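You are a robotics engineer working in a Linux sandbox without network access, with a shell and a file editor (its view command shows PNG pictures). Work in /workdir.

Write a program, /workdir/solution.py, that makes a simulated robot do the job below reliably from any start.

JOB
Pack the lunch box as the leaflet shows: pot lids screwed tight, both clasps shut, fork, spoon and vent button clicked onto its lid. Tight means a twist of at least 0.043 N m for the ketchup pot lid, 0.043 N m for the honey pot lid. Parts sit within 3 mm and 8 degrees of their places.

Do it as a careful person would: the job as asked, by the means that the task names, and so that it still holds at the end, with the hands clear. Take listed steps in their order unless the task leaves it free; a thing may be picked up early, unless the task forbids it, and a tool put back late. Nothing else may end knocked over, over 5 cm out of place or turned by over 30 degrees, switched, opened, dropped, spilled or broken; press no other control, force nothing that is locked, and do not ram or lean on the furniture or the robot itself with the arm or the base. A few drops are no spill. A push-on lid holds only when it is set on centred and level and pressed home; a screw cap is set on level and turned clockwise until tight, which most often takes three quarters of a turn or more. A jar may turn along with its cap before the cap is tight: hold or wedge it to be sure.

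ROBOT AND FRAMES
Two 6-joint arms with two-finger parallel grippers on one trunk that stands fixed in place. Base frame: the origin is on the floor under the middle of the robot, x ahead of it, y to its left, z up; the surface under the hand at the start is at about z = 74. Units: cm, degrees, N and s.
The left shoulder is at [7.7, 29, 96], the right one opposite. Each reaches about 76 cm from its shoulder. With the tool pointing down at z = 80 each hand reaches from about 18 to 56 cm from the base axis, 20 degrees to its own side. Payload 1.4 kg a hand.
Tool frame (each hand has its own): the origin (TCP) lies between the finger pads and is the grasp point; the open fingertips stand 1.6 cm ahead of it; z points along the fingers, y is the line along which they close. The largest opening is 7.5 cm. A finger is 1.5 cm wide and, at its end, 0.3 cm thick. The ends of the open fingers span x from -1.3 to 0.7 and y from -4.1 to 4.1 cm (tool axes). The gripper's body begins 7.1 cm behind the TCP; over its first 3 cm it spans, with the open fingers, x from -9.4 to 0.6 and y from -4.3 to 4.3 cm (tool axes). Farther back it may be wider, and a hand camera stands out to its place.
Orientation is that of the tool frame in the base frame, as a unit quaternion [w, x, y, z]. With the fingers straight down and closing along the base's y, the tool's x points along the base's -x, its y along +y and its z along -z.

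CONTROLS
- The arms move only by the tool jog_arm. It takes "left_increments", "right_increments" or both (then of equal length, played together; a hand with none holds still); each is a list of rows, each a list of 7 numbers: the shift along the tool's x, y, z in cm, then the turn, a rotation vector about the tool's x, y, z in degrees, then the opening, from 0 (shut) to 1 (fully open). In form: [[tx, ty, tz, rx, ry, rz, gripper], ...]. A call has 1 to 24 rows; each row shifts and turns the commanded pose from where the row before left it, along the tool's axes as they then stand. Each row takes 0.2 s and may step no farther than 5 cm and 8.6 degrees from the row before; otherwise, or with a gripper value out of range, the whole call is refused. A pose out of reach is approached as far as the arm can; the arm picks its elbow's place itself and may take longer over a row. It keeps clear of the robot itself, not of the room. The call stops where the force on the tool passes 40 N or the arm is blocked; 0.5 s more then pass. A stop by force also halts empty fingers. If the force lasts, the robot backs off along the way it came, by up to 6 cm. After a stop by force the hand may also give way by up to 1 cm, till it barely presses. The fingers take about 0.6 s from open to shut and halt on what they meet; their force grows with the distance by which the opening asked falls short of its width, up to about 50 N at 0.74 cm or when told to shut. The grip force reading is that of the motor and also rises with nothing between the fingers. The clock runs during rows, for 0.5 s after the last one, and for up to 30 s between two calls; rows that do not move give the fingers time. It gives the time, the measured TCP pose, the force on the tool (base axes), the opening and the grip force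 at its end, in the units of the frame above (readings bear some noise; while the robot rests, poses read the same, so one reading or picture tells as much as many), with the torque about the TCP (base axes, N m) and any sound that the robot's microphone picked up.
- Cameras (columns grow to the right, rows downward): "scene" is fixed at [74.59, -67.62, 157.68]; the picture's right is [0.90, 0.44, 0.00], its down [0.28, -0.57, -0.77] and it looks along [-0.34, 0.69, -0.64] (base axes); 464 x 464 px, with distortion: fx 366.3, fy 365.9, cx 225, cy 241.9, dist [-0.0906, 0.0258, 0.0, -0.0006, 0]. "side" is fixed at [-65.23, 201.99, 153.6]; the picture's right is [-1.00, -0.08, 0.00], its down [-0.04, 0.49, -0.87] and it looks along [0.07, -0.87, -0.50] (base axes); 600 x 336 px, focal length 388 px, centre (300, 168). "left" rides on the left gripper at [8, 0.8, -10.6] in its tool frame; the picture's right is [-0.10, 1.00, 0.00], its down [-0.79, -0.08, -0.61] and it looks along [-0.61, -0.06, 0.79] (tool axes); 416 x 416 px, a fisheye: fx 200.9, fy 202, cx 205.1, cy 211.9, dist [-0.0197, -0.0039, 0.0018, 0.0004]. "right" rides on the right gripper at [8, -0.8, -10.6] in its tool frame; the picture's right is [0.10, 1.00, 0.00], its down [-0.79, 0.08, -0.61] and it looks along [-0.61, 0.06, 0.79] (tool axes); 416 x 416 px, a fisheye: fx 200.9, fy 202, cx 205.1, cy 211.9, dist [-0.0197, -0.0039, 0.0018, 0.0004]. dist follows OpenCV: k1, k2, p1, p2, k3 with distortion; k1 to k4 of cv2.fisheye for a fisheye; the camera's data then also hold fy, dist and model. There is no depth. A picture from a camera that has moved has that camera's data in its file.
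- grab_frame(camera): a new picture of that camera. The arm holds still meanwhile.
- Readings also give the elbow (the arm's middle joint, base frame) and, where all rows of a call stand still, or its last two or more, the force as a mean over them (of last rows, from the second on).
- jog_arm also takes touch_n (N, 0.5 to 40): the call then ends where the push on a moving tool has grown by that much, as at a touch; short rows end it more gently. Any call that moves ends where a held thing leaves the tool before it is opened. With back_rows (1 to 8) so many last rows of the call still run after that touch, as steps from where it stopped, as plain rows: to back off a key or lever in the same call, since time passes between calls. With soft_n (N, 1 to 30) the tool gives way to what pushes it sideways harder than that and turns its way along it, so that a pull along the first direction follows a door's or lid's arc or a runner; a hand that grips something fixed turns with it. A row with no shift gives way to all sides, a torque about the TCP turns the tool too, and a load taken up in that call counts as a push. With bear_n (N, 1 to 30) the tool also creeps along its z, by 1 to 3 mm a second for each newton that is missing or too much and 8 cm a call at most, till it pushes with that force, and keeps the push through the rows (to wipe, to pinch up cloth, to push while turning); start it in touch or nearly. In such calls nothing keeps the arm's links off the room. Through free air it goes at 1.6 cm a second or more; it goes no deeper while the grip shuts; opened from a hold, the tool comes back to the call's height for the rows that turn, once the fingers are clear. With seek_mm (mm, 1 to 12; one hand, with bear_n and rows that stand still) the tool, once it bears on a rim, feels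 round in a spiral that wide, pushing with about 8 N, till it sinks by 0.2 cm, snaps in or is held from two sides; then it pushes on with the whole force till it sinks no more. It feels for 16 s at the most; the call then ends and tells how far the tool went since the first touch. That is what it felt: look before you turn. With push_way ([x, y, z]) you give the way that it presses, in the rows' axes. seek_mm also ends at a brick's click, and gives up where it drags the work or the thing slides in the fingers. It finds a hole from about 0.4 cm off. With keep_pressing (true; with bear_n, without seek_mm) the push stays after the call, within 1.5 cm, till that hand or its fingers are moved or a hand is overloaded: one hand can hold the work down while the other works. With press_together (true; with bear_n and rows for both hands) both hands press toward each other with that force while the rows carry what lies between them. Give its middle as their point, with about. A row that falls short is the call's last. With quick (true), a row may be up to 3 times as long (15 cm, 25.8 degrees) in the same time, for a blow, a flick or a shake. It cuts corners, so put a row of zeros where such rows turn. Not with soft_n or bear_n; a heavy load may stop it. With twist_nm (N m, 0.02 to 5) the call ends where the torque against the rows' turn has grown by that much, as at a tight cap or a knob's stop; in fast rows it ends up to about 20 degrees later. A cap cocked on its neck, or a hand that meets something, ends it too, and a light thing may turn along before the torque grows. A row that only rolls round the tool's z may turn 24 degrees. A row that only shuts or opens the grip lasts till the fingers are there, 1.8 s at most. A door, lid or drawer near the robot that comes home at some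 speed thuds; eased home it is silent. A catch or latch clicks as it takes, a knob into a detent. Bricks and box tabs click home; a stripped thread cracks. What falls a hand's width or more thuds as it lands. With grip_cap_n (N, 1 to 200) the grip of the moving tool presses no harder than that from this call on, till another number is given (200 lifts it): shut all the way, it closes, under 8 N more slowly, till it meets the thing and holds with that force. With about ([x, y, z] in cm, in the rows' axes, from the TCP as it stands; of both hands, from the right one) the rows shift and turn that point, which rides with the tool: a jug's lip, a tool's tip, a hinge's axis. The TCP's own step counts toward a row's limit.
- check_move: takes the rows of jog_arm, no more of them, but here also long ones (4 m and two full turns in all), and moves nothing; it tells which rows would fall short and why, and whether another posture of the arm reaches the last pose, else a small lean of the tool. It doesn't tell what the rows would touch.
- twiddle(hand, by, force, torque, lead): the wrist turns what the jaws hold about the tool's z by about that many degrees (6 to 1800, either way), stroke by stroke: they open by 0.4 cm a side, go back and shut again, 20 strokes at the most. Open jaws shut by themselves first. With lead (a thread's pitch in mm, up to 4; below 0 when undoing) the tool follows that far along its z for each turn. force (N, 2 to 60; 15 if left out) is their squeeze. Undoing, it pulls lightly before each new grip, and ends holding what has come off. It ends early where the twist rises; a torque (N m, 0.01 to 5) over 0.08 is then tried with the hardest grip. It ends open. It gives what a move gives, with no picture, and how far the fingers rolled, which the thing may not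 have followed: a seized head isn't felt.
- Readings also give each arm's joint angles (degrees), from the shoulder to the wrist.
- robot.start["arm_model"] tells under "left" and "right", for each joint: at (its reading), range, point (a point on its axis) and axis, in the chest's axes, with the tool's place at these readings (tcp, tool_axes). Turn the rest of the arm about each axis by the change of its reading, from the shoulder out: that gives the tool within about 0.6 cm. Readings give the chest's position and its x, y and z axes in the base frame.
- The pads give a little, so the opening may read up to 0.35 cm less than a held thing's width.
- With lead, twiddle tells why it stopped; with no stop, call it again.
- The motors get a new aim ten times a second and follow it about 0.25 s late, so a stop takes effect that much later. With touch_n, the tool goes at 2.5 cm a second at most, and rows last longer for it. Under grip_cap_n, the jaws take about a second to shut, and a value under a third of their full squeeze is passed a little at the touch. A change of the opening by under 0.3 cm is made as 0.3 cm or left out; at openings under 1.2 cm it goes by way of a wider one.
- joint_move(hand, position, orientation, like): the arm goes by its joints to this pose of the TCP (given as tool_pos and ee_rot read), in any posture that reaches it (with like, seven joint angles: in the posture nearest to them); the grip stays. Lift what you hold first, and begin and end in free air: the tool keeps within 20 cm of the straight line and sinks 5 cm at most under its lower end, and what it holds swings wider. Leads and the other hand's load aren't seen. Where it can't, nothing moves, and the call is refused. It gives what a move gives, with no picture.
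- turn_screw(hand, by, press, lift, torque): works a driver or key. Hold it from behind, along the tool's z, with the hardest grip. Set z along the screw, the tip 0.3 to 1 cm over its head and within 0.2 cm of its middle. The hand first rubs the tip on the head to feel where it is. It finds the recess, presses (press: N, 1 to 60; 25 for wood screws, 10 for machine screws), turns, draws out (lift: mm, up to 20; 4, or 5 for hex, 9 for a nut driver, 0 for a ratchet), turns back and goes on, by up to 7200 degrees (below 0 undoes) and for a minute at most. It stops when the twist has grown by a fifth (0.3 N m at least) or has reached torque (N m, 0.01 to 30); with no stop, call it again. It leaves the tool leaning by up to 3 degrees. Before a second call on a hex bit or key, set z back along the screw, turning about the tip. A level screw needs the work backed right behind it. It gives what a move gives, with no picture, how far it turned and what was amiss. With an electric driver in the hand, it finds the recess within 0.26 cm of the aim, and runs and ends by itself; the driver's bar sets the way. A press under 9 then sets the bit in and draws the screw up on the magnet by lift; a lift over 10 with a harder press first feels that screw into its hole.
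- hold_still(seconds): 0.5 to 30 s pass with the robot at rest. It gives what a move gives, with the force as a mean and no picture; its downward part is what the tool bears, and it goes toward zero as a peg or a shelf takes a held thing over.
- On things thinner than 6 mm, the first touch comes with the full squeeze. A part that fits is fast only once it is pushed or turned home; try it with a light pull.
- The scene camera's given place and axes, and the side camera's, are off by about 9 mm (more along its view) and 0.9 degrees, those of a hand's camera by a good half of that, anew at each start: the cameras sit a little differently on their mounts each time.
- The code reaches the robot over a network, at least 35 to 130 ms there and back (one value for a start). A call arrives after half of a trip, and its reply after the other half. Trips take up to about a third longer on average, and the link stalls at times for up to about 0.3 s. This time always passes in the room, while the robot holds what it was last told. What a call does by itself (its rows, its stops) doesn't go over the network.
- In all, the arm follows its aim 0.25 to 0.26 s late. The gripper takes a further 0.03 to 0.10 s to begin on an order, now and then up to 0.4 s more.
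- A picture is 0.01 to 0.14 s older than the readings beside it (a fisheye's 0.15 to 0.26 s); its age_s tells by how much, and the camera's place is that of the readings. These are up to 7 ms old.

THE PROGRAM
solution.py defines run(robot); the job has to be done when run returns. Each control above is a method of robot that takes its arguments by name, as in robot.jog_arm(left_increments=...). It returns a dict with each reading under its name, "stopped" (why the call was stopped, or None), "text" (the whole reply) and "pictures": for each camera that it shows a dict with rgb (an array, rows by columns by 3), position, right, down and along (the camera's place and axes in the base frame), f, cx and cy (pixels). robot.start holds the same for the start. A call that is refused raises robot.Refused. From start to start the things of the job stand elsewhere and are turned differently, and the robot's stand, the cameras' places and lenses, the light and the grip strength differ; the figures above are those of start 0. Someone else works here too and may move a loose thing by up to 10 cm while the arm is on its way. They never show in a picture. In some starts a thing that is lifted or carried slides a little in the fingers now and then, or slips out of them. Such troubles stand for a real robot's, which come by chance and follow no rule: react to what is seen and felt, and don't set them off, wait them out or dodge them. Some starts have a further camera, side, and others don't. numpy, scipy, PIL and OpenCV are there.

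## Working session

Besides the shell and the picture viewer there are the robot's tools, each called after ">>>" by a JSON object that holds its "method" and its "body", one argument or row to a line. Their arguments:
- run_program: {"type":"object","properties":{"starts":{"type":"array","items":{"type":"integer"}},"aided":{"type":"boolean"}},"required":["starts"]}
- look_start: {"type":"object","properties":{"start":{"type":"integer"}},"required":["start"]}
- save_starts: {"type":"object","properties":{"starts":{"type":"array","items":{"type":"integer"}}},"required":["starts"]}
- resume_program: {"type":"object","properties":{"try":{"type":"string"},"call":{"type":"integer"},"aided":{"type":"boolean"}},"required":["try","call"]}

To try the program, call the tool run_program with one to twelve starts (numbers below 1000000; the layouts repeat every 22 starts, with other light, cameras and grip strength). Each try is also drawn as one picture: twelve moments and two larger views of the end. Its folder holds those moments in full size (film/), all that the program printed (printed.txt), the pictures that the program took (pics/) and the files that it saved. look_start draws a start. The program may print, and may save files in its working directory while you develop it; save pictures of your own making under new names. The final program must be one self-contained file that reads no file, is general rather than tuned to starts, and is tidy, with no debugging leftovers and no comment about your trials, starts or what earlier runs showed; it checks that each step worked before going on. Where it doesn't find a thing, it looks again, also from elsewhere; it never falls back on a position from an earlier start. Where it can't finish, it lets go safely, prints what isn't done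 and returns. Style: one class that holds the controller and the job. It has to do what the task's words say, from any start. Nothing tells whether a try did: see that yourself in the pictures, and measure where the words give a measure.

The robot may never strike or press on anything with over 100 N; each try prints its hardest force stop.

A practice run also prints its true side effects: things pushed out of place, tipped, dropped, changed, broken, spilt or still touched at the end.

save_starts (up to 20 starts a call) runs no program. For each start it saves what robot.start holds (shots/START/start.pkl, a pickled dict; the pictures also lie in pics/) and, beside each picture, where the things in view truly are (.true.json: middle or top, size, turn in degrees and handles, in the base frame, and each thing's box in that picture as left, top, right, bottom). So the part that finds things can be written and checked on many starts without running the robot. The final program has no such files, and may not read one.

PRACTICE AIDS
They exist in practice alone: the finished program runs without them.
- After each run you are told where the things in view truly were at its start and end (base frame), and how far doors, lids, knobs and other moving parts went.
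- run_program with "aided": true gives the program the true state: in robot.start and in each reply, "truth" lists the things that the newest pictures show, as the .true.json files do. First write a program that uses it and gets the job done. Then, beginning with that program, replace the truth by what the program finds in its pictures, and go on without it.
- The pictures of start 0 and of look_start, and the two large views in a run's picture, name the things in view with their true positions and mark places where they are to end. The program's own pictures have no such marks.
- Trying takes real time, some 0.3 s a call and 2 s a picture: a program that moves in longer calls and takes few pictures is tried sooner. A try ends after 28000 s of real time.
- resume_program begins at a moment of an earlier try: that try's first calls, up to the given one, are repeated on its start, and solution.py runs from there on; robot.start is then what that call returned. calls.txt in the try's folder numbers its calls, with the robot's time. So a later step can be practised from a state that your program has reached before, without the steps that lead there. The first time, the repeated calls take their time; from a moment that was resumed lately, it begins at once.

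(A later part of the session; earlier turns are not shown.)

```bash
cd /workdir && ls && wc -l src/*.py dev.py ex/*.py
```

```text
boxfits.pkl
build.py
cal.pkl
cam.py
crop.py
dev.py
ex
lay.py
mounts.pkl
ortho.py
pics
runs
shots
show.py
solution.py
src
start0
t_box.py
t_cal.py
t_cal2.py
t_cal3.py
t_cal4.py
t_circ.py
t_col.py
t_f2.py
t_f3.py
t_fing.py
t_k.py
t_kin.py
t_kp.py
t_m.py
v
  189 src/a_geom.py
  274 src/b_vision.py
   21 src/c_parts.py
  120 src/d_control.py
   77 dev.py
   71 ex/base.py
   47 ex/e1.py
   29 ex/e2.py
   11 ex/rec.py
  839 total
```

```bash
cd /workdir && cat src/a_geom.py src/b_vision.py
```

```text
"""Packs the lunch box as its leaflet shows.

Units are cm, degrees and N.  Poses are 4 x 4 matrices in the base frame.
"""
from functools import lru_cache
from types import SimpleNamespace as Record

import cv2
import numpy as np
from scipy.spatial import ConvexHull
from scipy.spatial.transform import Rotation

# ---------------------------------------------------------------- poses

X, Y, Z = np.eye(3)


def rot(vector):
    """Rotation matrix of a rotation vector in degrees."""
    return cv2.Rodrigues(np.radians(np.asarray(vector, float)))[0]


def rotvec(matrix):
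    return np.degrees(Rotation.from_matrix(matrix[:3, :3]).as_rotvec())


def pose(position=(0, 0, 0), turn=(0, 0, 0)):
    out = np.eye(4)
    out[:3, :3] = rot(turn) if np.ndim(turn) == 1 else turn
    out[:3, 3] = position
    return out


def inv(T):
    return pose(-T[:3, :3].T @ T[:3, 3], T[:3, :3].T)


def carry(T, points):
    return np.asarray(points, float) @ T[:3, :3].T + T[:3, 3]


def nudged(T, step):
    """T shifted by step[:3] and turned about its own origin by step[3:], in base axes."""
    step = np.asarray(step, float)
    return pose(T[:3, 3] + step[:3], rot(step[3:]) @ T[:3, :3])


def moved(T, shift):
    return pose(T[:3, 3] + shift, T[:3, :3])


def gap(A, B):
    """The step that nudges B into A."""
    return np.r_[A[:3, 3] - B[:3, 3], rotvec(A[:3, :3] @ B[:3, :3].T)]


def between(A, B, part):
    return nudged(A, gap(B, A) * part)


def heading(T):
    return np.degrees(np.arctan2(T[1, 0], T[0, 0]))


def lean(T):
    return np.degrees(np.arccos(np.clip(T[2, 2], -1, 1)))


def wrapped(angle, period=360):
    return (angle + period / 2) % period - period / 2


def norm(v):
    return np.linalg.norm(v, axis=-1)


def unit(v):
    return v / np.maximum(norm(v), 1e-9)[..., None]


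# ---------------------------------------------------------------- the arms

SIDE = {"left": 1, "right": -1}
DOWN = np.diag([-1.0, 1.0, -1.0])
WRIST_TO_TCP = np.array([4.4, 0, 16.63])
UPPER_ARM, FOREARM, WRIST_LINK = 26.4, np.array([24.5, 0, 6.0]), 7.4
JOINT_LOW = np.array([-148, -88, 22, -88, 2, -118])
JOINT_HIGH = np.array([173, 118, 175, 88, 178, 118])


def tool_axes(yaw=0.0, pitch=0.0):
    """Fingers down, then swung away from the camera by pitch and turned by yaw."""
    return rot(yaw * Z) @ rot(-pitch * Y) @ DOWN


def chain(hand, q):
    """Place and axis of each joint, and the tool's pose."""
    s = SIDE[hand]
    links = (((6, 30 * s, 96), -s * Z, q[0]), ((2, 0, 0), Y, q[1]),
             (UPPER_ARM * Z, Y, q[2] - 90), (FOREARM, Y, q[3] - 90),
             (-WRIST_LINK * Z, s * X, q[4] - 90), ((0, 0, 0), s * Z, q[5]))
    T, places, axes = np.eye(4), [], []
    for offset, axis, angle in links:
        T = T @ pose(offset, axis * angle)
        places.append(T[:3, 3])
        axes.append(T[:3, :3] @ axis)
    return np.array(places), np.array(axes), T @ pose(DOWN @ WRIST_TO_TCP, DOWN)


def forward(hand, q):
    return chain(hand, q)[2]


def inverse(hand, T):
    """Joint angles of a tool pose, elbow up; None beyond the arm's length."""
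    s = SIDE[hand]
    wrist = carry(T, -WRIST_TO_TCP) - (6, 30 * s, 96)
    swing = np.arctan2(wrist[1], wrist[0])
    M = rot(-np.degrees(swing) * Z) @ T[:3, :3] @ DOWN
    pitch, side = np.arctan2(M[0, 2], M[2, 2]), -np.arcsin(np.clip(M[1, 2], -1, 1))
    roll = np.arctan2(M[1, 0], M[1, 1])
    out = np.hypot(wrist[0], wrist[1]) - 2 + WRIST_LINK * np.sin(pitch)
    up = wrist[2] + WRIST_LINK * np.cos(pitch)
    fore = norm(FOREARM)
    cosine = (out ** 2 + up ** 2 - UPPER_ARM ** 2 - fore ** 2) / (2 * UPPER_ARM * fore)
    if abs(cosine) > 1:
        return None
    bend = np.arccos(cosine)
    shoulder = np.arctan2(out, up) - np.arctan2(fore * np.sin(bend), UPPER_ARM + fore * cosine)
    elbow = bend + np.arctan2(FOREARM[2], FOREARM[0])
    return np.degrees([-s * swing, shoulder, elbow, pitch - shoulder - elbow + np.pi,
                       np.pi / 2 + s * side, s * roll])


# What sets the true tool apart from the read one, as rows of six: the joints' zero errors, their
# sag per N m, their slack, a nudge of the shoulder and a nudge of the tool.
ERRORS_MEAN = np.array([[0] * 6, [0, 0.07, 0, 0.4, 0.7, 0], [-0.14, -0.03, 0, -0.02, -0.07, -0.04],
                        [0, 0, 0, 0, -0.55, 0], [0, 0, -0.08, 0.15, -0.5, 0]])
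ERRORS_SPREAD = np.array([[0.8, 1.4, 1.4, 1.8, 1.8, 1.8], [0.01, 0.04, 0.08, 0.25, 0.4, 0.1], [0.04] * 6,
                          [0.15, 0.15, 0.15, 0.25, 0.3, 0.05], [0.05, 0.05, 0.08, 0.2, 0.2, 0.1]])
LINK_MASSES = np.array([0, 1.4, 1.0, 0.47, 0.4, 0.7])
JOINT_PLAY = np.array([0.3, 0.8, 0.8, 0.5, 0.45, 0.5])


def jacobian(hand, q):
    """How the tool is nudged by one degree of each joint."""
    places, axes, T = chain(hand, q)
    return np.c_[np.cross(np.radians(axes), T[:3, 3] - places), axes].T


def gravity_torques(hand, q):
    places, axes, T = chain(hand, q)
    middles = np.r_[(places[:4] + places[1:5]) / 2, [places[4], carry(T, (-4.4, 0, -10))]]
    beyond = np.triu(np.ones((6, 6))) * LINK_MASSES
    moments = beyond @ middles - beyond.sum(1)[:, None] * places
    return 0.0981 * np.sum(np.cross(moments, -Z) * axes, 1)


def shoulder_nudge(hand, step):
    shoulder = pose((6, 30 * SIDE[hand], 96))
    return nudged(shoulder, step) @ inv(shoulder)


def true_tool(hand, q, way, errors):
    """Where the tool really is at joint readings q, which were last driven the given way."""
    zero, sag, slack, shoulder, tool = errors
    links = q + zero + sag * gravity_torques(hand, q + zero) + slack * way
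    return shoulder_nudge(hand, shoulder) @ forward(hand, links) @ pose(tool[:3], tool[3:])


def true_joints(hand, T, errors):
    """The joint readings that really bring the tool to T, leaving the slack aside."""
    zero, sag, _, shoulder, tool = errors
    links = inverse(hand, inv(shoulder_nudge(hand, shoulder)) @ T @ inv(pose(tool[:3], tool[3:])))
    return None if links is None else links - zero - sag * gravity_torques(hand, links)


def shifted_origin(lever):
    """Turns a nudge of a frame into the same motion of a frame that lies `lever` farther on."""
    out = np.eye(6)
    out[:3, 3:] = np.radians(np.cross(np.eye(3), lever).T)
    return out


def error_slopes(hand, q, way):
    """How the tool is nudged by each of the arm's errors."""
    J, T = jacobian(hand, q), forward(hand, q)
    return np.c_[J, J * gravity_torques(hand, q), J * way,
                 shifted_origin(T[:3, 3] - (6, 30 * SIDE[hand], 96)), np.kron(np.eye(2), T[:3, :3])]
# ---------------------------------------------------------------- solids


def solid(points, colour=None, alike=None):
    """A convex solid: its planes, and its edges with the faces at their sides.

    Outlines of its colour, or of the colour `alike`, do not show against it.
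    """
    points = np.asarray(points, float)
    hull = ConvexHull(points)
    faces = np.repeat(np.arange(len(hull.simplices)), 3)
    others = hull.neighbors.ravel()
    ends = np.stack([np.roll(hull.simplices, k, 1).ravel() for k in (1, 2)], 1)
    bent = np.sum(hull.equations[faces, :3] * hull.equations[others, :3], 1) < 1 - 1e-7
    keep = bent & (faces < others)
    middle = (points.min(0) + points.max(0)) / 2
    return Record(points=points[hull.vertices], ends=points[ends[keep]], colour=colour, alike=alike or colour,
                  sides=hull.equations[np.stack([faces[keep], others[keep]], 1)],
                  planes=np.unique(hull.equations.round(4), axis=0),
                  middle=middle, radius=norm(points - middle).max())


def brink(points):
    """The top edge of a hollow with this shape: it shows where the eye looks in over it."""
    hollow = solid(points, "plain")
    top = (hollow.sides[..., 2] > 0.999).any(1)
    sides = hollow.sides[top]
    sides[sides[..., 2] < 0.999] *= -1
    return Record(**{**vars(hollow), "ends": hollow.ends[top], "sides": sides, "radius": 0.0})


def slab(size, at=(0, 0, 0), corner=0.0, edge=0.0):
    """Points of a block about `at`, with rounded upright corners and rounded rims."""
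    half, out = np.array(size) / 2, []
    corner = max(corner, edge)
    for a in np.radians([0, 45, 90] if edge else [0]):
        inset, z = edge * (1 - np.cos(a)), half[2] - edge * (1 - np.sin(a))
        for b in np.radians(np.linspace(0, 90, 5 if corner > 0.3 else 3) if corner else [0]):
            p = half[:2] - corner + (corner - inset) * np.array([np.cos(b), np.sin(b)])
            out += [(i * p[0], j * p[1], k * z) for i in (-1, 1) for j in (-1, 1) for k in (-1, 1)]
    return np.array(out) + at


def lathe(profile, at=(0, 0, 0), stretch=1.0, count=32):
    """Points of a round body from (radius, height) pairs; stretch makes it oval along x."""
    a = np.arange(count) * 2 * np.pi / count
    grow = 2 / (1 + np.cos(np.pi / count))
    return np.concatenate([np.c_[r * grow * stretch * np.cos(a), r * grow * np.sin(a), z + 0 * a]
                           for r, z in profile]) + at


def entry(body, T, origin, directions):
    """How far along each ray the solid at pose T begins; infinite where it is missed."""
    start = T[:3, :3].T @ (origin - T[:3, 3])
    rays = directions @ T[:3, :3]
    out = np.full(len(rays), np.inf)
    to_middle = body.middle - start
    along = rays @ to_middle
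    near = (to_middle @ to_middle - along ** 2 < body.radius ** 2) & (along > -body.radius)
    if near.any():
        slope = rays[near] @ body.planes[:, :3].T
        t = -(body.planes[:, :3] @ start + body.planes[:, 3]) / np.where(slope == 0, 1e-12, slope)
        first = np.where(slope < 0, t, -np.inf).max(1)
        last = np.where(slope >= 0, t, np.inf).min(1)
        out[near] = np.where((first < last) & (last > 0), first, np.inf)
    return out


# ---------------------------------------------------------------- pictures

# Hue, its leeway, and the saturations between which a pixel begins to count.
COLOURS = {"teal": (183, 17, 0.16, 0.36), "green": (122, 32, 0.12, 0.28),
           "blue": (217, 14, 0.18, 0.36), "purple": (268, 24, 0.16, 0.32),
           "pink": (341, 15, 0.2, 0.38), "red": (4, 12, 0.28, 0.5),
           "orange": (21, 9, 0.38, 0.55), "amber": (41, 14, 0.42, 0.62),
           "yellow": (47, 17, 0.26, 0.44), "cream": (50, 13, 0.18, 0.32)}


def make_view(picture, T, gains=(1, 1, 1)):
    """A fisheye picture, taken from camera pose T, with what the fitting needs of it."""
    rgb = picture["rgb"].astype(np.float32) * np.float32(gains)
    soft = cv2.GaussianBlur(rgb, (0, 0), 0.7)
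    rows, columns = np.indices(rgb.shape[:2])
    centre = np.array([picture["cx"], picture["cy"]], float)
    return Record(T=T, f=np.array([picture["f"], picture["fy"]], float), centre=centre,
                  dist=np.array(picture["dist"], float), rgb=rgb, soft=soft, tints={},
                  hsv=cv2.cvtColor(soft / 255, cv2.COLOR_RGB2HSV),
                  mix=cv2.cvtColor(rgb, cv2.COLOR_RGB2YCrCb) * np.float32([0.3, 1, 1]),
                  valid=np.hypot(columns - centre[0], rows - centre[1]) < 1.07 * picture["f"],
                  blockers=[])


def reframed(view, G):
    """The same picture with everything moved by G."""
    return Record(**{**vars(view), "T": G @ view.T, "blockers": [(b, G @ T) for b, T in view.blockers]})


def stretch(view, angle):
    k, a2 = view.dist, angle ** 2
    return 1 + a2 * (k[0] + a2 * (k[1] + a2 * (k[2] + a2 * k[3])))


def project(view, points):
    local = (points - view.T[:3, 3]) @ view.T[:3, :3]
    off = np.maximum(norm(local[..., :2]), 1e-9)
    angle = np.arctan2(off, local[..., 2])
    return local[..., :2] * (angle * stretch(view, angle) / off)[..., None] * view.f + view.centre


def sight(view, pixels):
    """Unit directions, in base axes, that the pixels look along."""
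    flat = (np.asarray(pixels, float) - view.centre) / view.f
    angle = bent = np.maximum(norm(flat), 1e-9)
    for _ in range(4):
        angle = bent / stretch(view, angle)
    local = np.concatenate([flat * (np.sin(angle) / bent)[..., None], np.cos(angle)[..., None]], -1)
    return local @ view.T[:3, :3].T


def at_height(view, pixels, z):
    way = sight(view, pixels)
    return view.T[:3, 3] + way * ((z - view.T[2, 3]) / np.minimum(way[..., 2], -1e-3))[..., None]


def sample(image, pixels):
    grid = np.ascontiguousarray(pixels, np.float32).reshape(len(pixels), -1, 2)
    out = cv2.remap(image, grid, None, cv2.INTER_LINEAR, borderMode=cv2.BORDER_REPLICATE)
    return out.reshape(pixels.shape[:-1] + image.shape[2:])


def in_picture(view, pixels):
    size = np.array(view.valid.shape[::-1])
    index = np.clip(np.rint(pixels), 0, size - 1).astype(int)
    return view.valid[index[..., 1], index[..., 0]] & ((pixels > 2) & (pixels < size - 3)).all(-1)


def ramp(x, low, high):
    return np.clip((x - low) / (high - low), 0, 1)


def tint(view, colour):
    """How well each pixel has this colour, from 0 to 1."""
    if colour not in view.tints:
        hue, saturation, value = cv2.split(view.hsv)
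        if colour == "dark":
            match = (1 - ramp(value, 0.2, 0.5)) * (1 - ramp(saturation * value, 0.08, 0.2))
        elif colour == "white":
            around = cv2.medianBlur(np.uint8(np.clip(value, 0, 1) * 255), 61) / np.float32(255)
            match = ramp(value / (around + 0.02), 1.0, 1.35) * (1 - ramp(saturation, 0.2, 0.33))
        else:
            middle, leeway, low, high = COLOURS[colour]
            match = (1 - ramp(np.abs(wrapped(hue - middle)), 0.8 * leeway, 1.5 * leeway)) \
                * ramp(saturation, low, high) * ramp(saturation * value, 0.03, 0.07)
        view.tints[colour] = match.astype(np.float32)
    return view.tints[colour]


# ---------------------------------------------------------------- fitting outlines


def outline(view, bodies, T, spacing=2.5, margin=2.0):
    """Points on the bodies' outline that nothing hides, with their pixels and outward normals.

    A body without a colour gives no outline and only hides the others.
    """
    eye = view.T[:3, 3]
    local_eye = T[:3, :3].T @ (eye - T[:3, 3])
    points, outward, owner = [], [], []
    for index, body in enumerate(bodies):
        facing = body.sides[..., :3] @ local_eye + body.sides[..., 3] > 0
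        shown = facing[:, 0] != facing[:, 1]
        if not body.colour or not shown.any():
            continue
        ends = body.ends[shown]
        a, b = unit(ends[:, 0] - local_eye), unit(ends[:, 1] - local_eye)
        normal = unit(np.cross(a, b))
        normal *= np.sign(np.sum(normal * body.sides[shown, :, :3].sum(1), 1))[:, None]
        length = np.r_[0, np.cumsum(norm(a - b))] * view.f[0]
        steps = np.arange(spacing / 2, length[-1], spacing)
        edge = np.searchsorted(length, steps) - 1
        part = (steps - length[edge]) / (length[edge + 1] - length[edge])
        points.append(ends[edge, 0] + part[:, None] * (ends[edge, 1] - ends[edge, 0]))
        outward.append(normal[edge])
        owner.append(np.full(len(edge), index))
    if not points:
        return None
    points, owner = carry(T, np.concatenate(points)), np.concatenate(owner)
    outward = np.concatenate(outward) @ T[:3, :3].T
    pixels, distance = project(view, points), norm(points - eye)
    along = project(view, points + 0.01 * np.cross(outward, unit(points - eye))) - pixels
    normals = unit(along[:, ::-1] * (1, -1))
    normals *= np.sign(np.sum(normals * (project(view, points + 0.01 * outward) - pixels), 1))[:, None]
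    keep = in_picture(view, pixels + 3 * normals) & in_picture(view, pixels - 3 * normals)
    if keep.sum() < 3:
        return None
    points, pixels, normals, distance, owner = (v[keep] for v in (points, pixels, normals, distance, owner))
    outer, inner = sight(view, pixels + margin * normals), sight(view, pixels - margin * normals)
    colours = np.array([body.colour or "" for body in bodies])[owner]
    keep = np.ones(len(points), bool)
    for index, body in enumerate(bodies if len(bodies) > 1 else ()):
        reach = entry(body, T, eye, outer)
        hides = (reach < distance - 0.3 * (colours == "plain")) | ((colours == body.alike) & (reach < np.inf))
        keep &= ~(hides & (owner != index))
    for body, place in view.blockers:
        reach = entry(body, place, eye, np.r_[outer, inner]).reshape(2, -1)
        keep &= (reach.min(0) > distance - 0.1) & ((colours != body.alike) | (reach[0] == np.inf))
    if keep.sum() < 3:
        return None
    return Record(points=points[keep], pixels=pixels[keep], normals=normals[keep], colours=colours[keep])


def find_edges(view, line, reach):
    """Where, along each normal, the picture shows the outline, and how clearly."""
    fine, plain = reach <= 3, line.colours == "plain"
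    step = 0.5 if fine else 1.0
    offsets = np.arange(-reach - 3, reach + 3.01, step)
    grid = line.pixels[:, None] + offsets[:, None] * line.normals[:, None]
    match = np.zeros(grid.shape[:2], np.float32)
    for colour in set(line.colours[~plain]):
        match[line.colours == colour] = sample(tint(view, colour), grid[line.colours == colour])
    pad = int(3 / step)
    total = np.cumsum(np.pad(match, ((0, 0), (1, 0))), 1)
    index = np.arange(pad, len(offsets) - pad)
    drop = (total[:, index] - total[:, index - pad] - total[:, index + pad + 1] + total[:, index + 1]) / pad
    mix = sample(view.mix, grid)
    change = mix[:, index - 1] + mix[:, index - 2] - mix[:, index + 1] - mix[:, index + 2]
    score = norm(change)
    for colour, sign in (("dark", -2), ("white", 2), ("plain", 2)):
        score[line.colours == colour] = sign * change[line.colours == colour, :, 0]
    drop[plain] = ramp(score[plain], 0, 60)
    score = np.maximum(score if fine else drop, 0) * in_picture(view, grid[:, index])
    best = np.argmax(score * (1 - 0.4 * (offsets[index] / reach) ** 2), 1).clip(1, len(index) - 2)
    rows = np.arange(len(best))
    for _ in range(2):
        best = (best + np.argmax([score[rows, best + k] for k in (-1, 0, 1)], 0) - 1).clip(1, len(index) - 2)
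    before, peak, after = (score[rows, best + k] for k in (-1, 0, 1))
    shift = np.clip(0.5 * (before - after) / np.minimum(before - 2 * peak + after, -1e-6), -1, 1)
    weight = ramp(peak, 4, 16) * ramp(drop[rows, best], -0.05, 0.3) if fine else ramp(peak, 0.1, 0.6)
    return offsets[index][best] + shift * step, weight * (peak >= np.maximum(before, after))


def slopes(view, line, T):
    """How far the outline moves outward, in pixels, with each way of nudging pose T."""
    by_shift = np.stack([np.sum((project(view, line.points + 0.01 * axis) - line.pixels) * line.normals, 1)
                         for axis in (X, Y, Z)], 1) / 0.01
    return np.c_[by_shift, np.radians(np.cross(line.points - T[:3, 3], by_shift))]


def fit(sights, T, spread, reaches=(10, 6, 3, 2, 2), prior=None):
    """Moves bodies from pose T until their outline lies on the pictures' edges.

    sights are pairs of a view and the bodies; spread is how far the pose may be from the prior
    (six numbers, or a covariance).  The result tells the pose and how much of the outline was met.
    """
    prior = T if prior is None else prior
    belief = np.linalg.inv(spread) if np.ndim(spread) == 2 else np.diag(1 / np.square(spread))
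    out = Record(T=T, cov=np.linalg.inv(belief), weight=np.zeros((6, 6)), support=0.0, count=0, miss=np.inf)
    for reach in reaches:
        lines = [(view, outline(view, bodies, out.T, 2.5 if reach <= 3 else 4.0)) for view, bodies in sights]
        terms = [(slopes(view, line, out.T), *find_edges(view, line, reach)) for view, line in lines if line]
        if not terms:
            return out
        slope, error, weight = map(np.concatenate, zip(*terms))
        step, off = np.zeros(6), gap(out.T, prior)
        noise = 0.7 if reach <= 3 else 0.4 * reach
        for width in (1.0 * reach, 0.5 * reach, 0.3 * reach, 0.25 * reach):
            trust = weight / (1 + ((error - slope @ step) / max(width, 0.8)) ** 2) ** 2 / noise ** 2
            normal = slope.T @ (slope * trust[:, None])
            step = np.linalg.solve(normal + belief, slope.T @ (trust * error) - belief @ off)
        left = np.abs(error - slope @ step)
        met = weight * (left < 1.2)
        out = Record(T=nudged(out.T, step), cov=np.linalg.inv(normal + belief), weight=normal, support=met.mean(),
                     count=met.sum(), miss=np.sqrt(met @ left ** 2 / max(met.sum(), 1e-6)))
    return out
```

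```bash
cd /workdir && cat src/c_parts.py src/d_control.py dev.py build.py ex/rec.py ex/e2.py
```

```text
# ---------------------------------------------------------------- the gripper

CAMERA_AT = np.array([8.0, 0.8, -10.6])
FINGER_TIP = [(0.65, 0, 1.6), (0.65, 0.27, 1.6), (-0.38, 0, 1.6), (-0.38, 0.15, 1.6)]
FINGER_KINK = [(0.65, 0, -1.04), (0.65, 0.72, -1.04), (-1.2, 0, 0.93), (-1.2, 0.15, 0.93)]
FINGER_ROOT = [(0.65, 0.28, -5), (0.65, 2.34, -5), (-6.35, 0.28, -5), (-6.35, 0.5, -5)]
FINGER_BASE = [(x, y, z) for x in (0.9, -8) for y in (0.2, 3.1) for z in (-4.7, -7)]
PALM = solid(slab((10.4, 9.4, 10), (-4.2, 0, -11.3)), alike="dark")


def nominal_mount(hand):
    """The hand camera's pose in the tool frame, as built."""
    s = SIDE[hand]
    return pose(CAMERA_AT * (1, s, 1), rot((90 + 5.6 * s) * Z) @ rot(-37.75 * X))


@lru_cache(maxsize=200)
def gripper(width):
    parts = ((FINGER_TIP + FINGER_KINK, "dark"), (FINGER_KINK + FINGER_ROOT, "dark"), (FINGER_BASE, None))
    return [solid((np.array(points) + (0, width / 2 + 0.01, 0)) * (1, s, 1), colour, "dark")
            for s in (1, -1) for points, colour in parts] + [PALM]
class Trouble(Exception):
    pass


class LunchPacker:
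    """Drives both arms by what their cameras show, and packs the box step by step."""

    def __init__(self, robot):
        self.robot = robot
        self.arms = [Record(hand=hand, slots=slice(30 * i, 30 * i + 30), mount=nominal_mount(hand),
                            aim=None, opening=1.0, held=None, gains=np.ones(3)) for i, hand in enumerate(SIDE)]
        self.state = np.r_[ERRORS_MEAN.ravel(), ERRORS_MEAN.ravel()]
        self.doubt = np.diag(np.r_[ERRORS_SPREAD.ravel(), ERRORS_SPREAD.ravel(), np.ones(6)] ** 2)
        self.read(robot.start)

    # ------------------------------------------------------------ moving

    def read(self, reply):
        for arm in self.arms:
            w, *xyz = reply[arm.hand + "_ee_rot"]
            arm.q = inverse(arm.hand, pose(reply[arm.hand + "_tool_pos"], Rotation.from_quat([*xyz, w]).as_matrix()))
            if arm.q is None:
                arm.q = np.delete(reply[arm.hand + "_joint angles"], 2)
            if arm.aim is None:
                arm.aim = arm.q.copy()
            arm.width = reply[arm.hand + "_width"]
            arm.force = np.array(reply.get(arm.hand + "_mean force", reply[arm.hand + "_wrist_force"]))
        self.reply = reply

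    def errors(self, arm):
        return self.state[arm.slots].reshape(5, 6)

    @staticmethod
    def way(arm):
        return np.clip(2 * (arm.aim - arm.q) / JOINT_PLAY, -1, 1)

    def tool(self, arm):
        """The true pose of the tool, as far as it is known."""
        return true_tool(arm.hand, arm.q, self.way(arm), self.errors(arm))

    def joints(self, arm, T, margin=0.0):
        """The joint readings for a true tool pose; None where it is out of reach."""
        q = true_joints(arm.hand, T, self.errors(arm))
        return q if q is not None and (q > JOINT_LOW + margin).all() and (q < JOINT_HIGH - margin).all() else None

    def rows(self, arm, aims):
        """The rows that take the arm's command through these joint angles."""
        rows, last = [], arm.aim
        for aim in aims:
            step = gap(forward(arm.hand, aim), forward(arm.hand, last))
            count = int(max(norm(step[:3]) / 4.6, norm(step[3:]) / 8.0)) + 1
            poses = [forward(arm.hand, last + (aim - last) * k / count) for k in range(count + 1)]
            for before, after in zip(poses, poses[1:]):
                change = inv(before) @ after
                rows.append([*map(float, change[:3, 3]), *map(float, rotvec(change)), float(arm.opening)])
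            last = aim
        arm.aim = last
        return rows

    def send(self, *moves, rest=1, **options):
        """Plays (arm, joint aims) pairs together; tells why the robot stopped early, if it did."""
        rows = {arm.hand: self.rows(arm, aims) for arm, aims in moves}
        count = max(map(len, rows.values())) + rest
        for arm, _ in moves:
            rows[arm.hand] += [[0.0] * 6 + [float(arm.opening)]] * (count - len(rows[arm.hand]))
        for first in range(0, count, 24):
            self.read(self.robot.jog_arm(**{hand + "_increments": part[first:first + 24]
                                            for hand, part in rows.items()}, **options))
            if self.reply["stopped"]:
                return self.reply["stopped"]
        return None

    def led(self, arm, path):
        """Joint aims that run ahead of the path by what the joints' friction holds back."""
        aims, last, lead = [], arm.q, arm.aim - arm.q
        slack = self.errors(arm)[2]
        for q in path:
            way = np.where(np.abs(q - last) > 0.04, np.sign(q - last), 0)
            lead = np.where(way == 0, lead, way * (JOINT_PLAY - slack))
            last = np.where(way == 0, last, q)
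            aims.append(last + lead)
        return aims

    def line(self, arm, start, end, pace):
        """Joint angles along a straight line of the tool, easing off at both ends."""
        first, last = (true_joints(arm.hand, T, self.errors(arm)) for T in (start, end))
        if last is None:
            raise Trouble("a place is out of reach")
        first = arm.q if first is None else first
        count = int(max(norm(end[:3, 3] - start[:3, 3]) / pace, np.abs(last - first).max() / min(3 * pace, 7))) + 1
        count += count // 3
        path = []
        for k in range(1, count + 1):
            part = k / count - 0.25 * np.sin(2 * np.pi * k / count) / np.pi
            blend = first + (last - first) * part
            T = true_tool(arm.hand, blend, 0, self.errors(arm))
            T[:3, 3] = start[:3, 3] + (end[:3, 3] - start[:3, 3]) * part
            q = self.joints(arm, T)
            path.append(blend if q is None else q)
        return path

    def go(self, arm, *poses, pace=3.0, **options):
        """Moves the tool through true poses, `pace` cm to a row."""
        path, start = [], self.tool(arm)
        for end in poses:
            path += self.line(arm, start, end, pace)
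            start = end
        return self.send((arm, self.led(arm, path)), **options)

    def settle(self, arm, T, within=0.05, tries=5):
        """Creeps up to a true pose against the joints' friction."""
        for _ in range(tries):
            miss = gap(T, self.tool(arm))
            if norm(miss[:3]) < within and norm(miss[3:]) < 7 * within:
                break
            wanted = np.linalg.solve(jacobian(arm.hand, arm.q), miss)
            way = np.sign(wanted) * (np.abs(wanted) > 0.035)
            lead = arm.aim - arm.q
            self.send((arm, [arm.q + np.where(way == 0, lead, way * np.maximum(way * lead, 0.8 * JOINT_PLAY) + wanted)]))

import glob,pickle,json,sys,os,time
for f in sorted(glob.glob('/workdir/src/[a-c]_*.py')): exec(compile(open(f).read(),f,'exec'))
np.set_printoptions(precision=2,suppress=True,linewidth=200)
def campose(p):
    u,_,v=np.linalg.svd(np.array([p['right'],p['down'],p['along']],float).T); return pose(p['position'],u@v)
def toolpose(r,h):
    q=r[h+'_ee_rot']; return pose(r[h+'_tool_pos'],Rotation.from_quat([*q[1:],q[0]]).as_matrix())
def runpics(run):
    L=pickle.load(open(f'{run}/log.pkl','rb'))
    return [(e[1],e[2]['pictures'][e[1]],e[3]) for e in L if e[0]=='pic']
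def draw(view,items,sc=3,crop=None,pts=(),flip=True):
    im=cv2.resize(np.clip(view.rgb[...,::-1],0,255).astype(np.uint8),None,fx=sc,fy=sc,interpolation=cv2.INTER_CUBIC)
    for bodies,T in items:
        l=outline(view,bodies,T,spacing=2.)
        if l is None: continue
        e,w=find_edges(view,l,2)
        for p,ee,ww in zip(l.pixels,e,w):
            cv2.circle(im,tuple(np.int32(((p+.5)*sc-.5)*16)),12 if sc<4 else 20,(255,255,255) if ww>.5 and abs(ee)<1 else (255,0,255),-1,cv2.LINE_AA,4)
    for P in pts:
        for p in project(view,np.array(P,float)): cv2.circle(im,tuple(np.int32(((p+.5)*sc-.5)*16)),14,(0,255,255),-1,cv2.LINE_AA,4)
    if crop is not None:
        x0,y0,x1,y1=[int(v) for v in crop]; o=np.zeros(((y1-y0)*sc,(x1-x0)*sc,3),np.uint8)
        a=im[max(y0,0)*sc:y1*sc,max(x0,0)*sc:x1*sc]; o[max(-y0,0)*sc:,max(-x0,0)*sc:][:a.shape[0],:a.shape[1]]=a; im=o
    return np.ascontiguousarray(im[::-1,::-1] if flip else im)
def sheet(ims,cols,out='/workdir/v/a.png'):
    ims=list(ims)
    while len(ims)%cols: ims.append(ims[0]*0)
    cv2.imwrite(out,np.vstack([np.hstack(ims[i:i+cols]) for i in range(0,len(ims),cols)]))
def label(im,t,y=22):
    cv2.putText(im,str(t),(4,y),0,.6,(0,0,0),4); cv2.putText(im,str(t),(4,y),0,.6,(255,255,255),1); return im
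from scipy.spatial import cKDTree
def bundle(shape,par,obs,poses,spreads,reaches=(3,3,2,2),psig=0.3,fixed=(),quiet=False,prior=None):
    """shape(par,arg)->bodies; obs: (view,group,arg); poses[group], spreads[group]"""
    par=dict(par); names=[k for k in par if k not in fixed]; p0=dict(par); prior=prior or dict(poses); poses=dict(poses); G=list(poses); n=len(names)
    for reach in reaches:
        cache={}
        def sh(k,arg):
            if (k,arg) not in cache: cache[k,arg]=shape({**par,k:par[k]+.02} if k else par,arg)
            return cache[k,arg]
        terms=[]
        for v,g,arg in obs:
            l=outline(v,sh(None,arg),poses[g],2.5)
            if l is None: continue
            e,w=find_edges(v,l,reach); J=np.zeros((len(e),n+6)); J[:,n:]=slopes(v,l,poses[g]); v0=Record(**{**vars(v),'blockers':[]})
            for i,k in enumerate(names):
                m=outline(v0,sh(k,arg),poses[g],.7)
                if m is None: continue
                d,j=cKDTree(m.pixels).query(l.pixels); ok=(d<1.2)&(np.sum(m.normals[j]*l.normals,1)>.95)
                J[:,i]=np.where(ok,np.sum((m.pixels[j]-l.pixels)*unit(l.normals+m.normals[j]),1)/.02,0)
            J[:,:n]*=np.abs(J[:,:n])>.3
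            terms.append((g,J,e,w))
        N=n+6*len(G); step=np.zeros(N)
        for width in (reach,.5*reach,.3*reach):
            A=np.zeros((N,N));b=np.zeros(N); res=[]
            for g,J,e,w in terms:
                ix=np.r_[np.arange(n),n+6*G.index(g)+np.arange(6)]; r=e-J@step[ix]
                t=w/(1+(r/max(width,.8))**2)**2/max(.7,.4*reach*(reach>3))**2; A[np.ix_(ix,ix)]+=J.T@(J*t[:,None]); b[ix]+=J.T@(t*e); res.append(np.c_[r,w])
            for i,k in enumerate(names): A[i,i]+=1/psig**2; b[i]-=(par[k]-p0[k])/psig**2
            for i,g in enumerate(G):
                ix=n+6*i+np.arange(6); W=1/np.square(spreads[g]); A[ix,ix]+=W; b[ix]-=W*gap(poses[g],prior[g])
            step=np.linalg.solve(A,b)
        for i,k in enumerate(names): par[k]+=step[i]
        for i,g in enumerate(G): poses[g]=nudged(poses[g],step[n+6*i:n+6*i+6])
        res=np.concatenate(res); m=res[:,1]*(np.abs(res[:,0])<1.2)
        if not quiet: print('reach',reach,'support %.2f miss %.2f'%(m.mean(),np.sqrt(m@res[:,0]**2/m.sum())))
    sd=np.sqrt(np.diag(np.linalg.inv(A)))
    print(', '.join('%s=%.3f(%d)'%(k,par[k],sd[i]*1000) for i,k in enumerate(names)))
    return par,poses
def truth_of(n): return json.load(open(f'/workdir/shots/{n}/pics/000_scene.true.json'))['things']
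def tpose(n,name,k=0):
    t=[t for t in truth_of(n) if t['name']==name][k]; return pose((*t['centre'][:2],t['centre'][2]-t['size'][2]/2),(0,0,t['yaw']))
def hview(h,p,r,M,tool=None):
    tool=toolpose(r,h) if tool is None else tool
    v=make_view(p,tool@M); v.blockers=[(b,tool) for b in gripper(round(r[h+'_width'],1))]; v.tool=tool; v.hand=h; v.q=inverse(h,toolpose(r,h)); return v
def slim(v,cols):
    for c in cols: tint(v,c)
    v.rgb=np.clip(v.rgb,0,255).astype(np.uint8); v.hsv=v.soft=None; return v
#!/usr/bin/env python3
import sys,glob
s='\n\n'.join(open(f).read().strip('\n')+'\n' for f in sorted(glob.glob('/workdir/src/[a-d]_*.py')))
s+=''.join('\n'+open(f).read().strip('\n')+'\n' for f in sorted(glob.glob('/workdir/src/[e-y]_*.py')))
s+='\n\n'+'\n\n'.join(open(f).read() for f in (['/workdir/ex/rec.py']+sys.argv[1:] if sys.argv[1:] else ['/workdir/src/z_run.py']))
open('/workdir/solution.py','w').write(s); compile(s,'solution.py','exec'); print(len(s.splitlines()),'lines')
import pickle,os,time,traceback
np.set_printoptions(precision=2,suppress=True,linewidth=200)
class Rec:
    """records calls for offline use"""
    def __init__(s,robot): s._r=robot; s.start=robot.start; s.Refused=robot.Refused; s.n=0; s.f=open('calls.pkl','wb'); s.truth=robot.start.get('truth'); pickle.dump(('start',{},robot.start),s.f)
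    def __getattr__(s,name):
        def call(**k):
            r=getattr(s._r,name)(**k); s.n+=1
            if r.get('truth'): s.truth=r['truth']
            pickle.dump((name,k,{a:b for a,b in r.items() if a!='pictures'}),s.f); s.f.flush(); return r
        return call
def run(robot):
    print(os.getcwd(),os.path.exists('/workdir/NOTES.md'))
    R=Rec(robot); p=LunchPacker(R); L,A=p.arms; rng=np.random.default_rng(0)
    p.go(L,pose((27,34,100),tool_axes()))
    for k in range(10):
        T=pose((rng.uniform(38,47),rng.uniform(-15,-5),rng.uniform(86,88)),tool_axes(rng.uniform(-60,90),rng.uniform(0,20)))
        if p.joints(A,moved(T,3*Z),3) is None: continue
        p.go(A,moved(T,3*Z)); a=gap(p.tool(A),moved(T,3*Z)); p.go(A,T,pace=1); print('go',a,gap(p.tool(A),T))
        o=[]
        for i in range(5): p.settle(A,T,.0,1); o.append(gap(p.tool(A),T))
        print('  settle',*[(x[:3]*10).round(1) for x in o],o[-1][3:],'lead',A.aim-A.q)
        o=[]
        for i in range(1,5): p.go(A,moved(T,-.5*i*Z),pace=.3); o.append(gap(p.tool(A),moved(T,-.5*i*Z)))
        print('  down',*[(x[:3]*10).round(1) for x in o])
    # stiffness and stops: shut fingers on the mat
    T=pose((31,-19,80),tool_axes(20,0)); A.opening=0; p.go(A,moved(T,8*Z),T)
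    p.go(A,moved(T,-2*Z),pace=.5)
    def rep(t): print(t,p.tool(A)[:3,3],'lead',A.aim-A.q,'F',A.force,p.reply['right_torque'],p.reply['stopped'])
    rep('above')
    for z in (3,4,5,6,8,10): p.go(A,moved(T,-z*Z),pace=.5,rest=3) if 0 else p.send((A,[true_joints('right',moved(T,-z*Z),p.errors(A))]),rest=3); rep('z%d'%z)
    p.send((A,[true_joints('right',T,p.errors(A))]),rest=3); rep('up')
    p.go(A,moved(T,-1*Z),pace=.5); a0=forward('right',A.aim)
    p.go(A,moved(T,-9*Z),pace=.5,touch_n=6); rep('touch'); print(p.reply['text'][:400]); m=forward('right',A.q); print('meas',m[:3,3],rotvec(m@a0[:4,:4].T))
    r=R.jog_arm(right_increments=[[0,0,0,0,0,0,0]]*3); p.read(r); rep('still')
    r=R.jog_arm(right_increments=[[0,0,-1,0,0,0,0]]*6+[[0,0,0,0,0,0,0]]*2); p.read(r); print('after 6 up',gap(forward('right',A.q),m),'from old cmd',gap(forward('right',A.q),a0))
    A.aim=A.q.copy(); p.go(A,moved(T,-2*Z)); m0=forward('right',A.aim)
    r=R.jog_arm(right_increments=[[0,0,0,0,0,0,0]]*20,bear_n=15); p.read(r); rep('bear'); print(r['text'][:500]); m=forward('right',A.q)
    r=R.jog_arm(right_increments=[[0,0,0,0,0,0,0]]*3); p.read(r); rep('still')
    r=R.jog_arm(right_increments=[[0,0,-1,0,0,0,0]]*6+[[0,0,0,0,0,0,0]]*2); p.read(r); print('after 6 up',gap(forward('right',A.q),m),'from old cmd',gap(forward('right',A.q),m0))
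```

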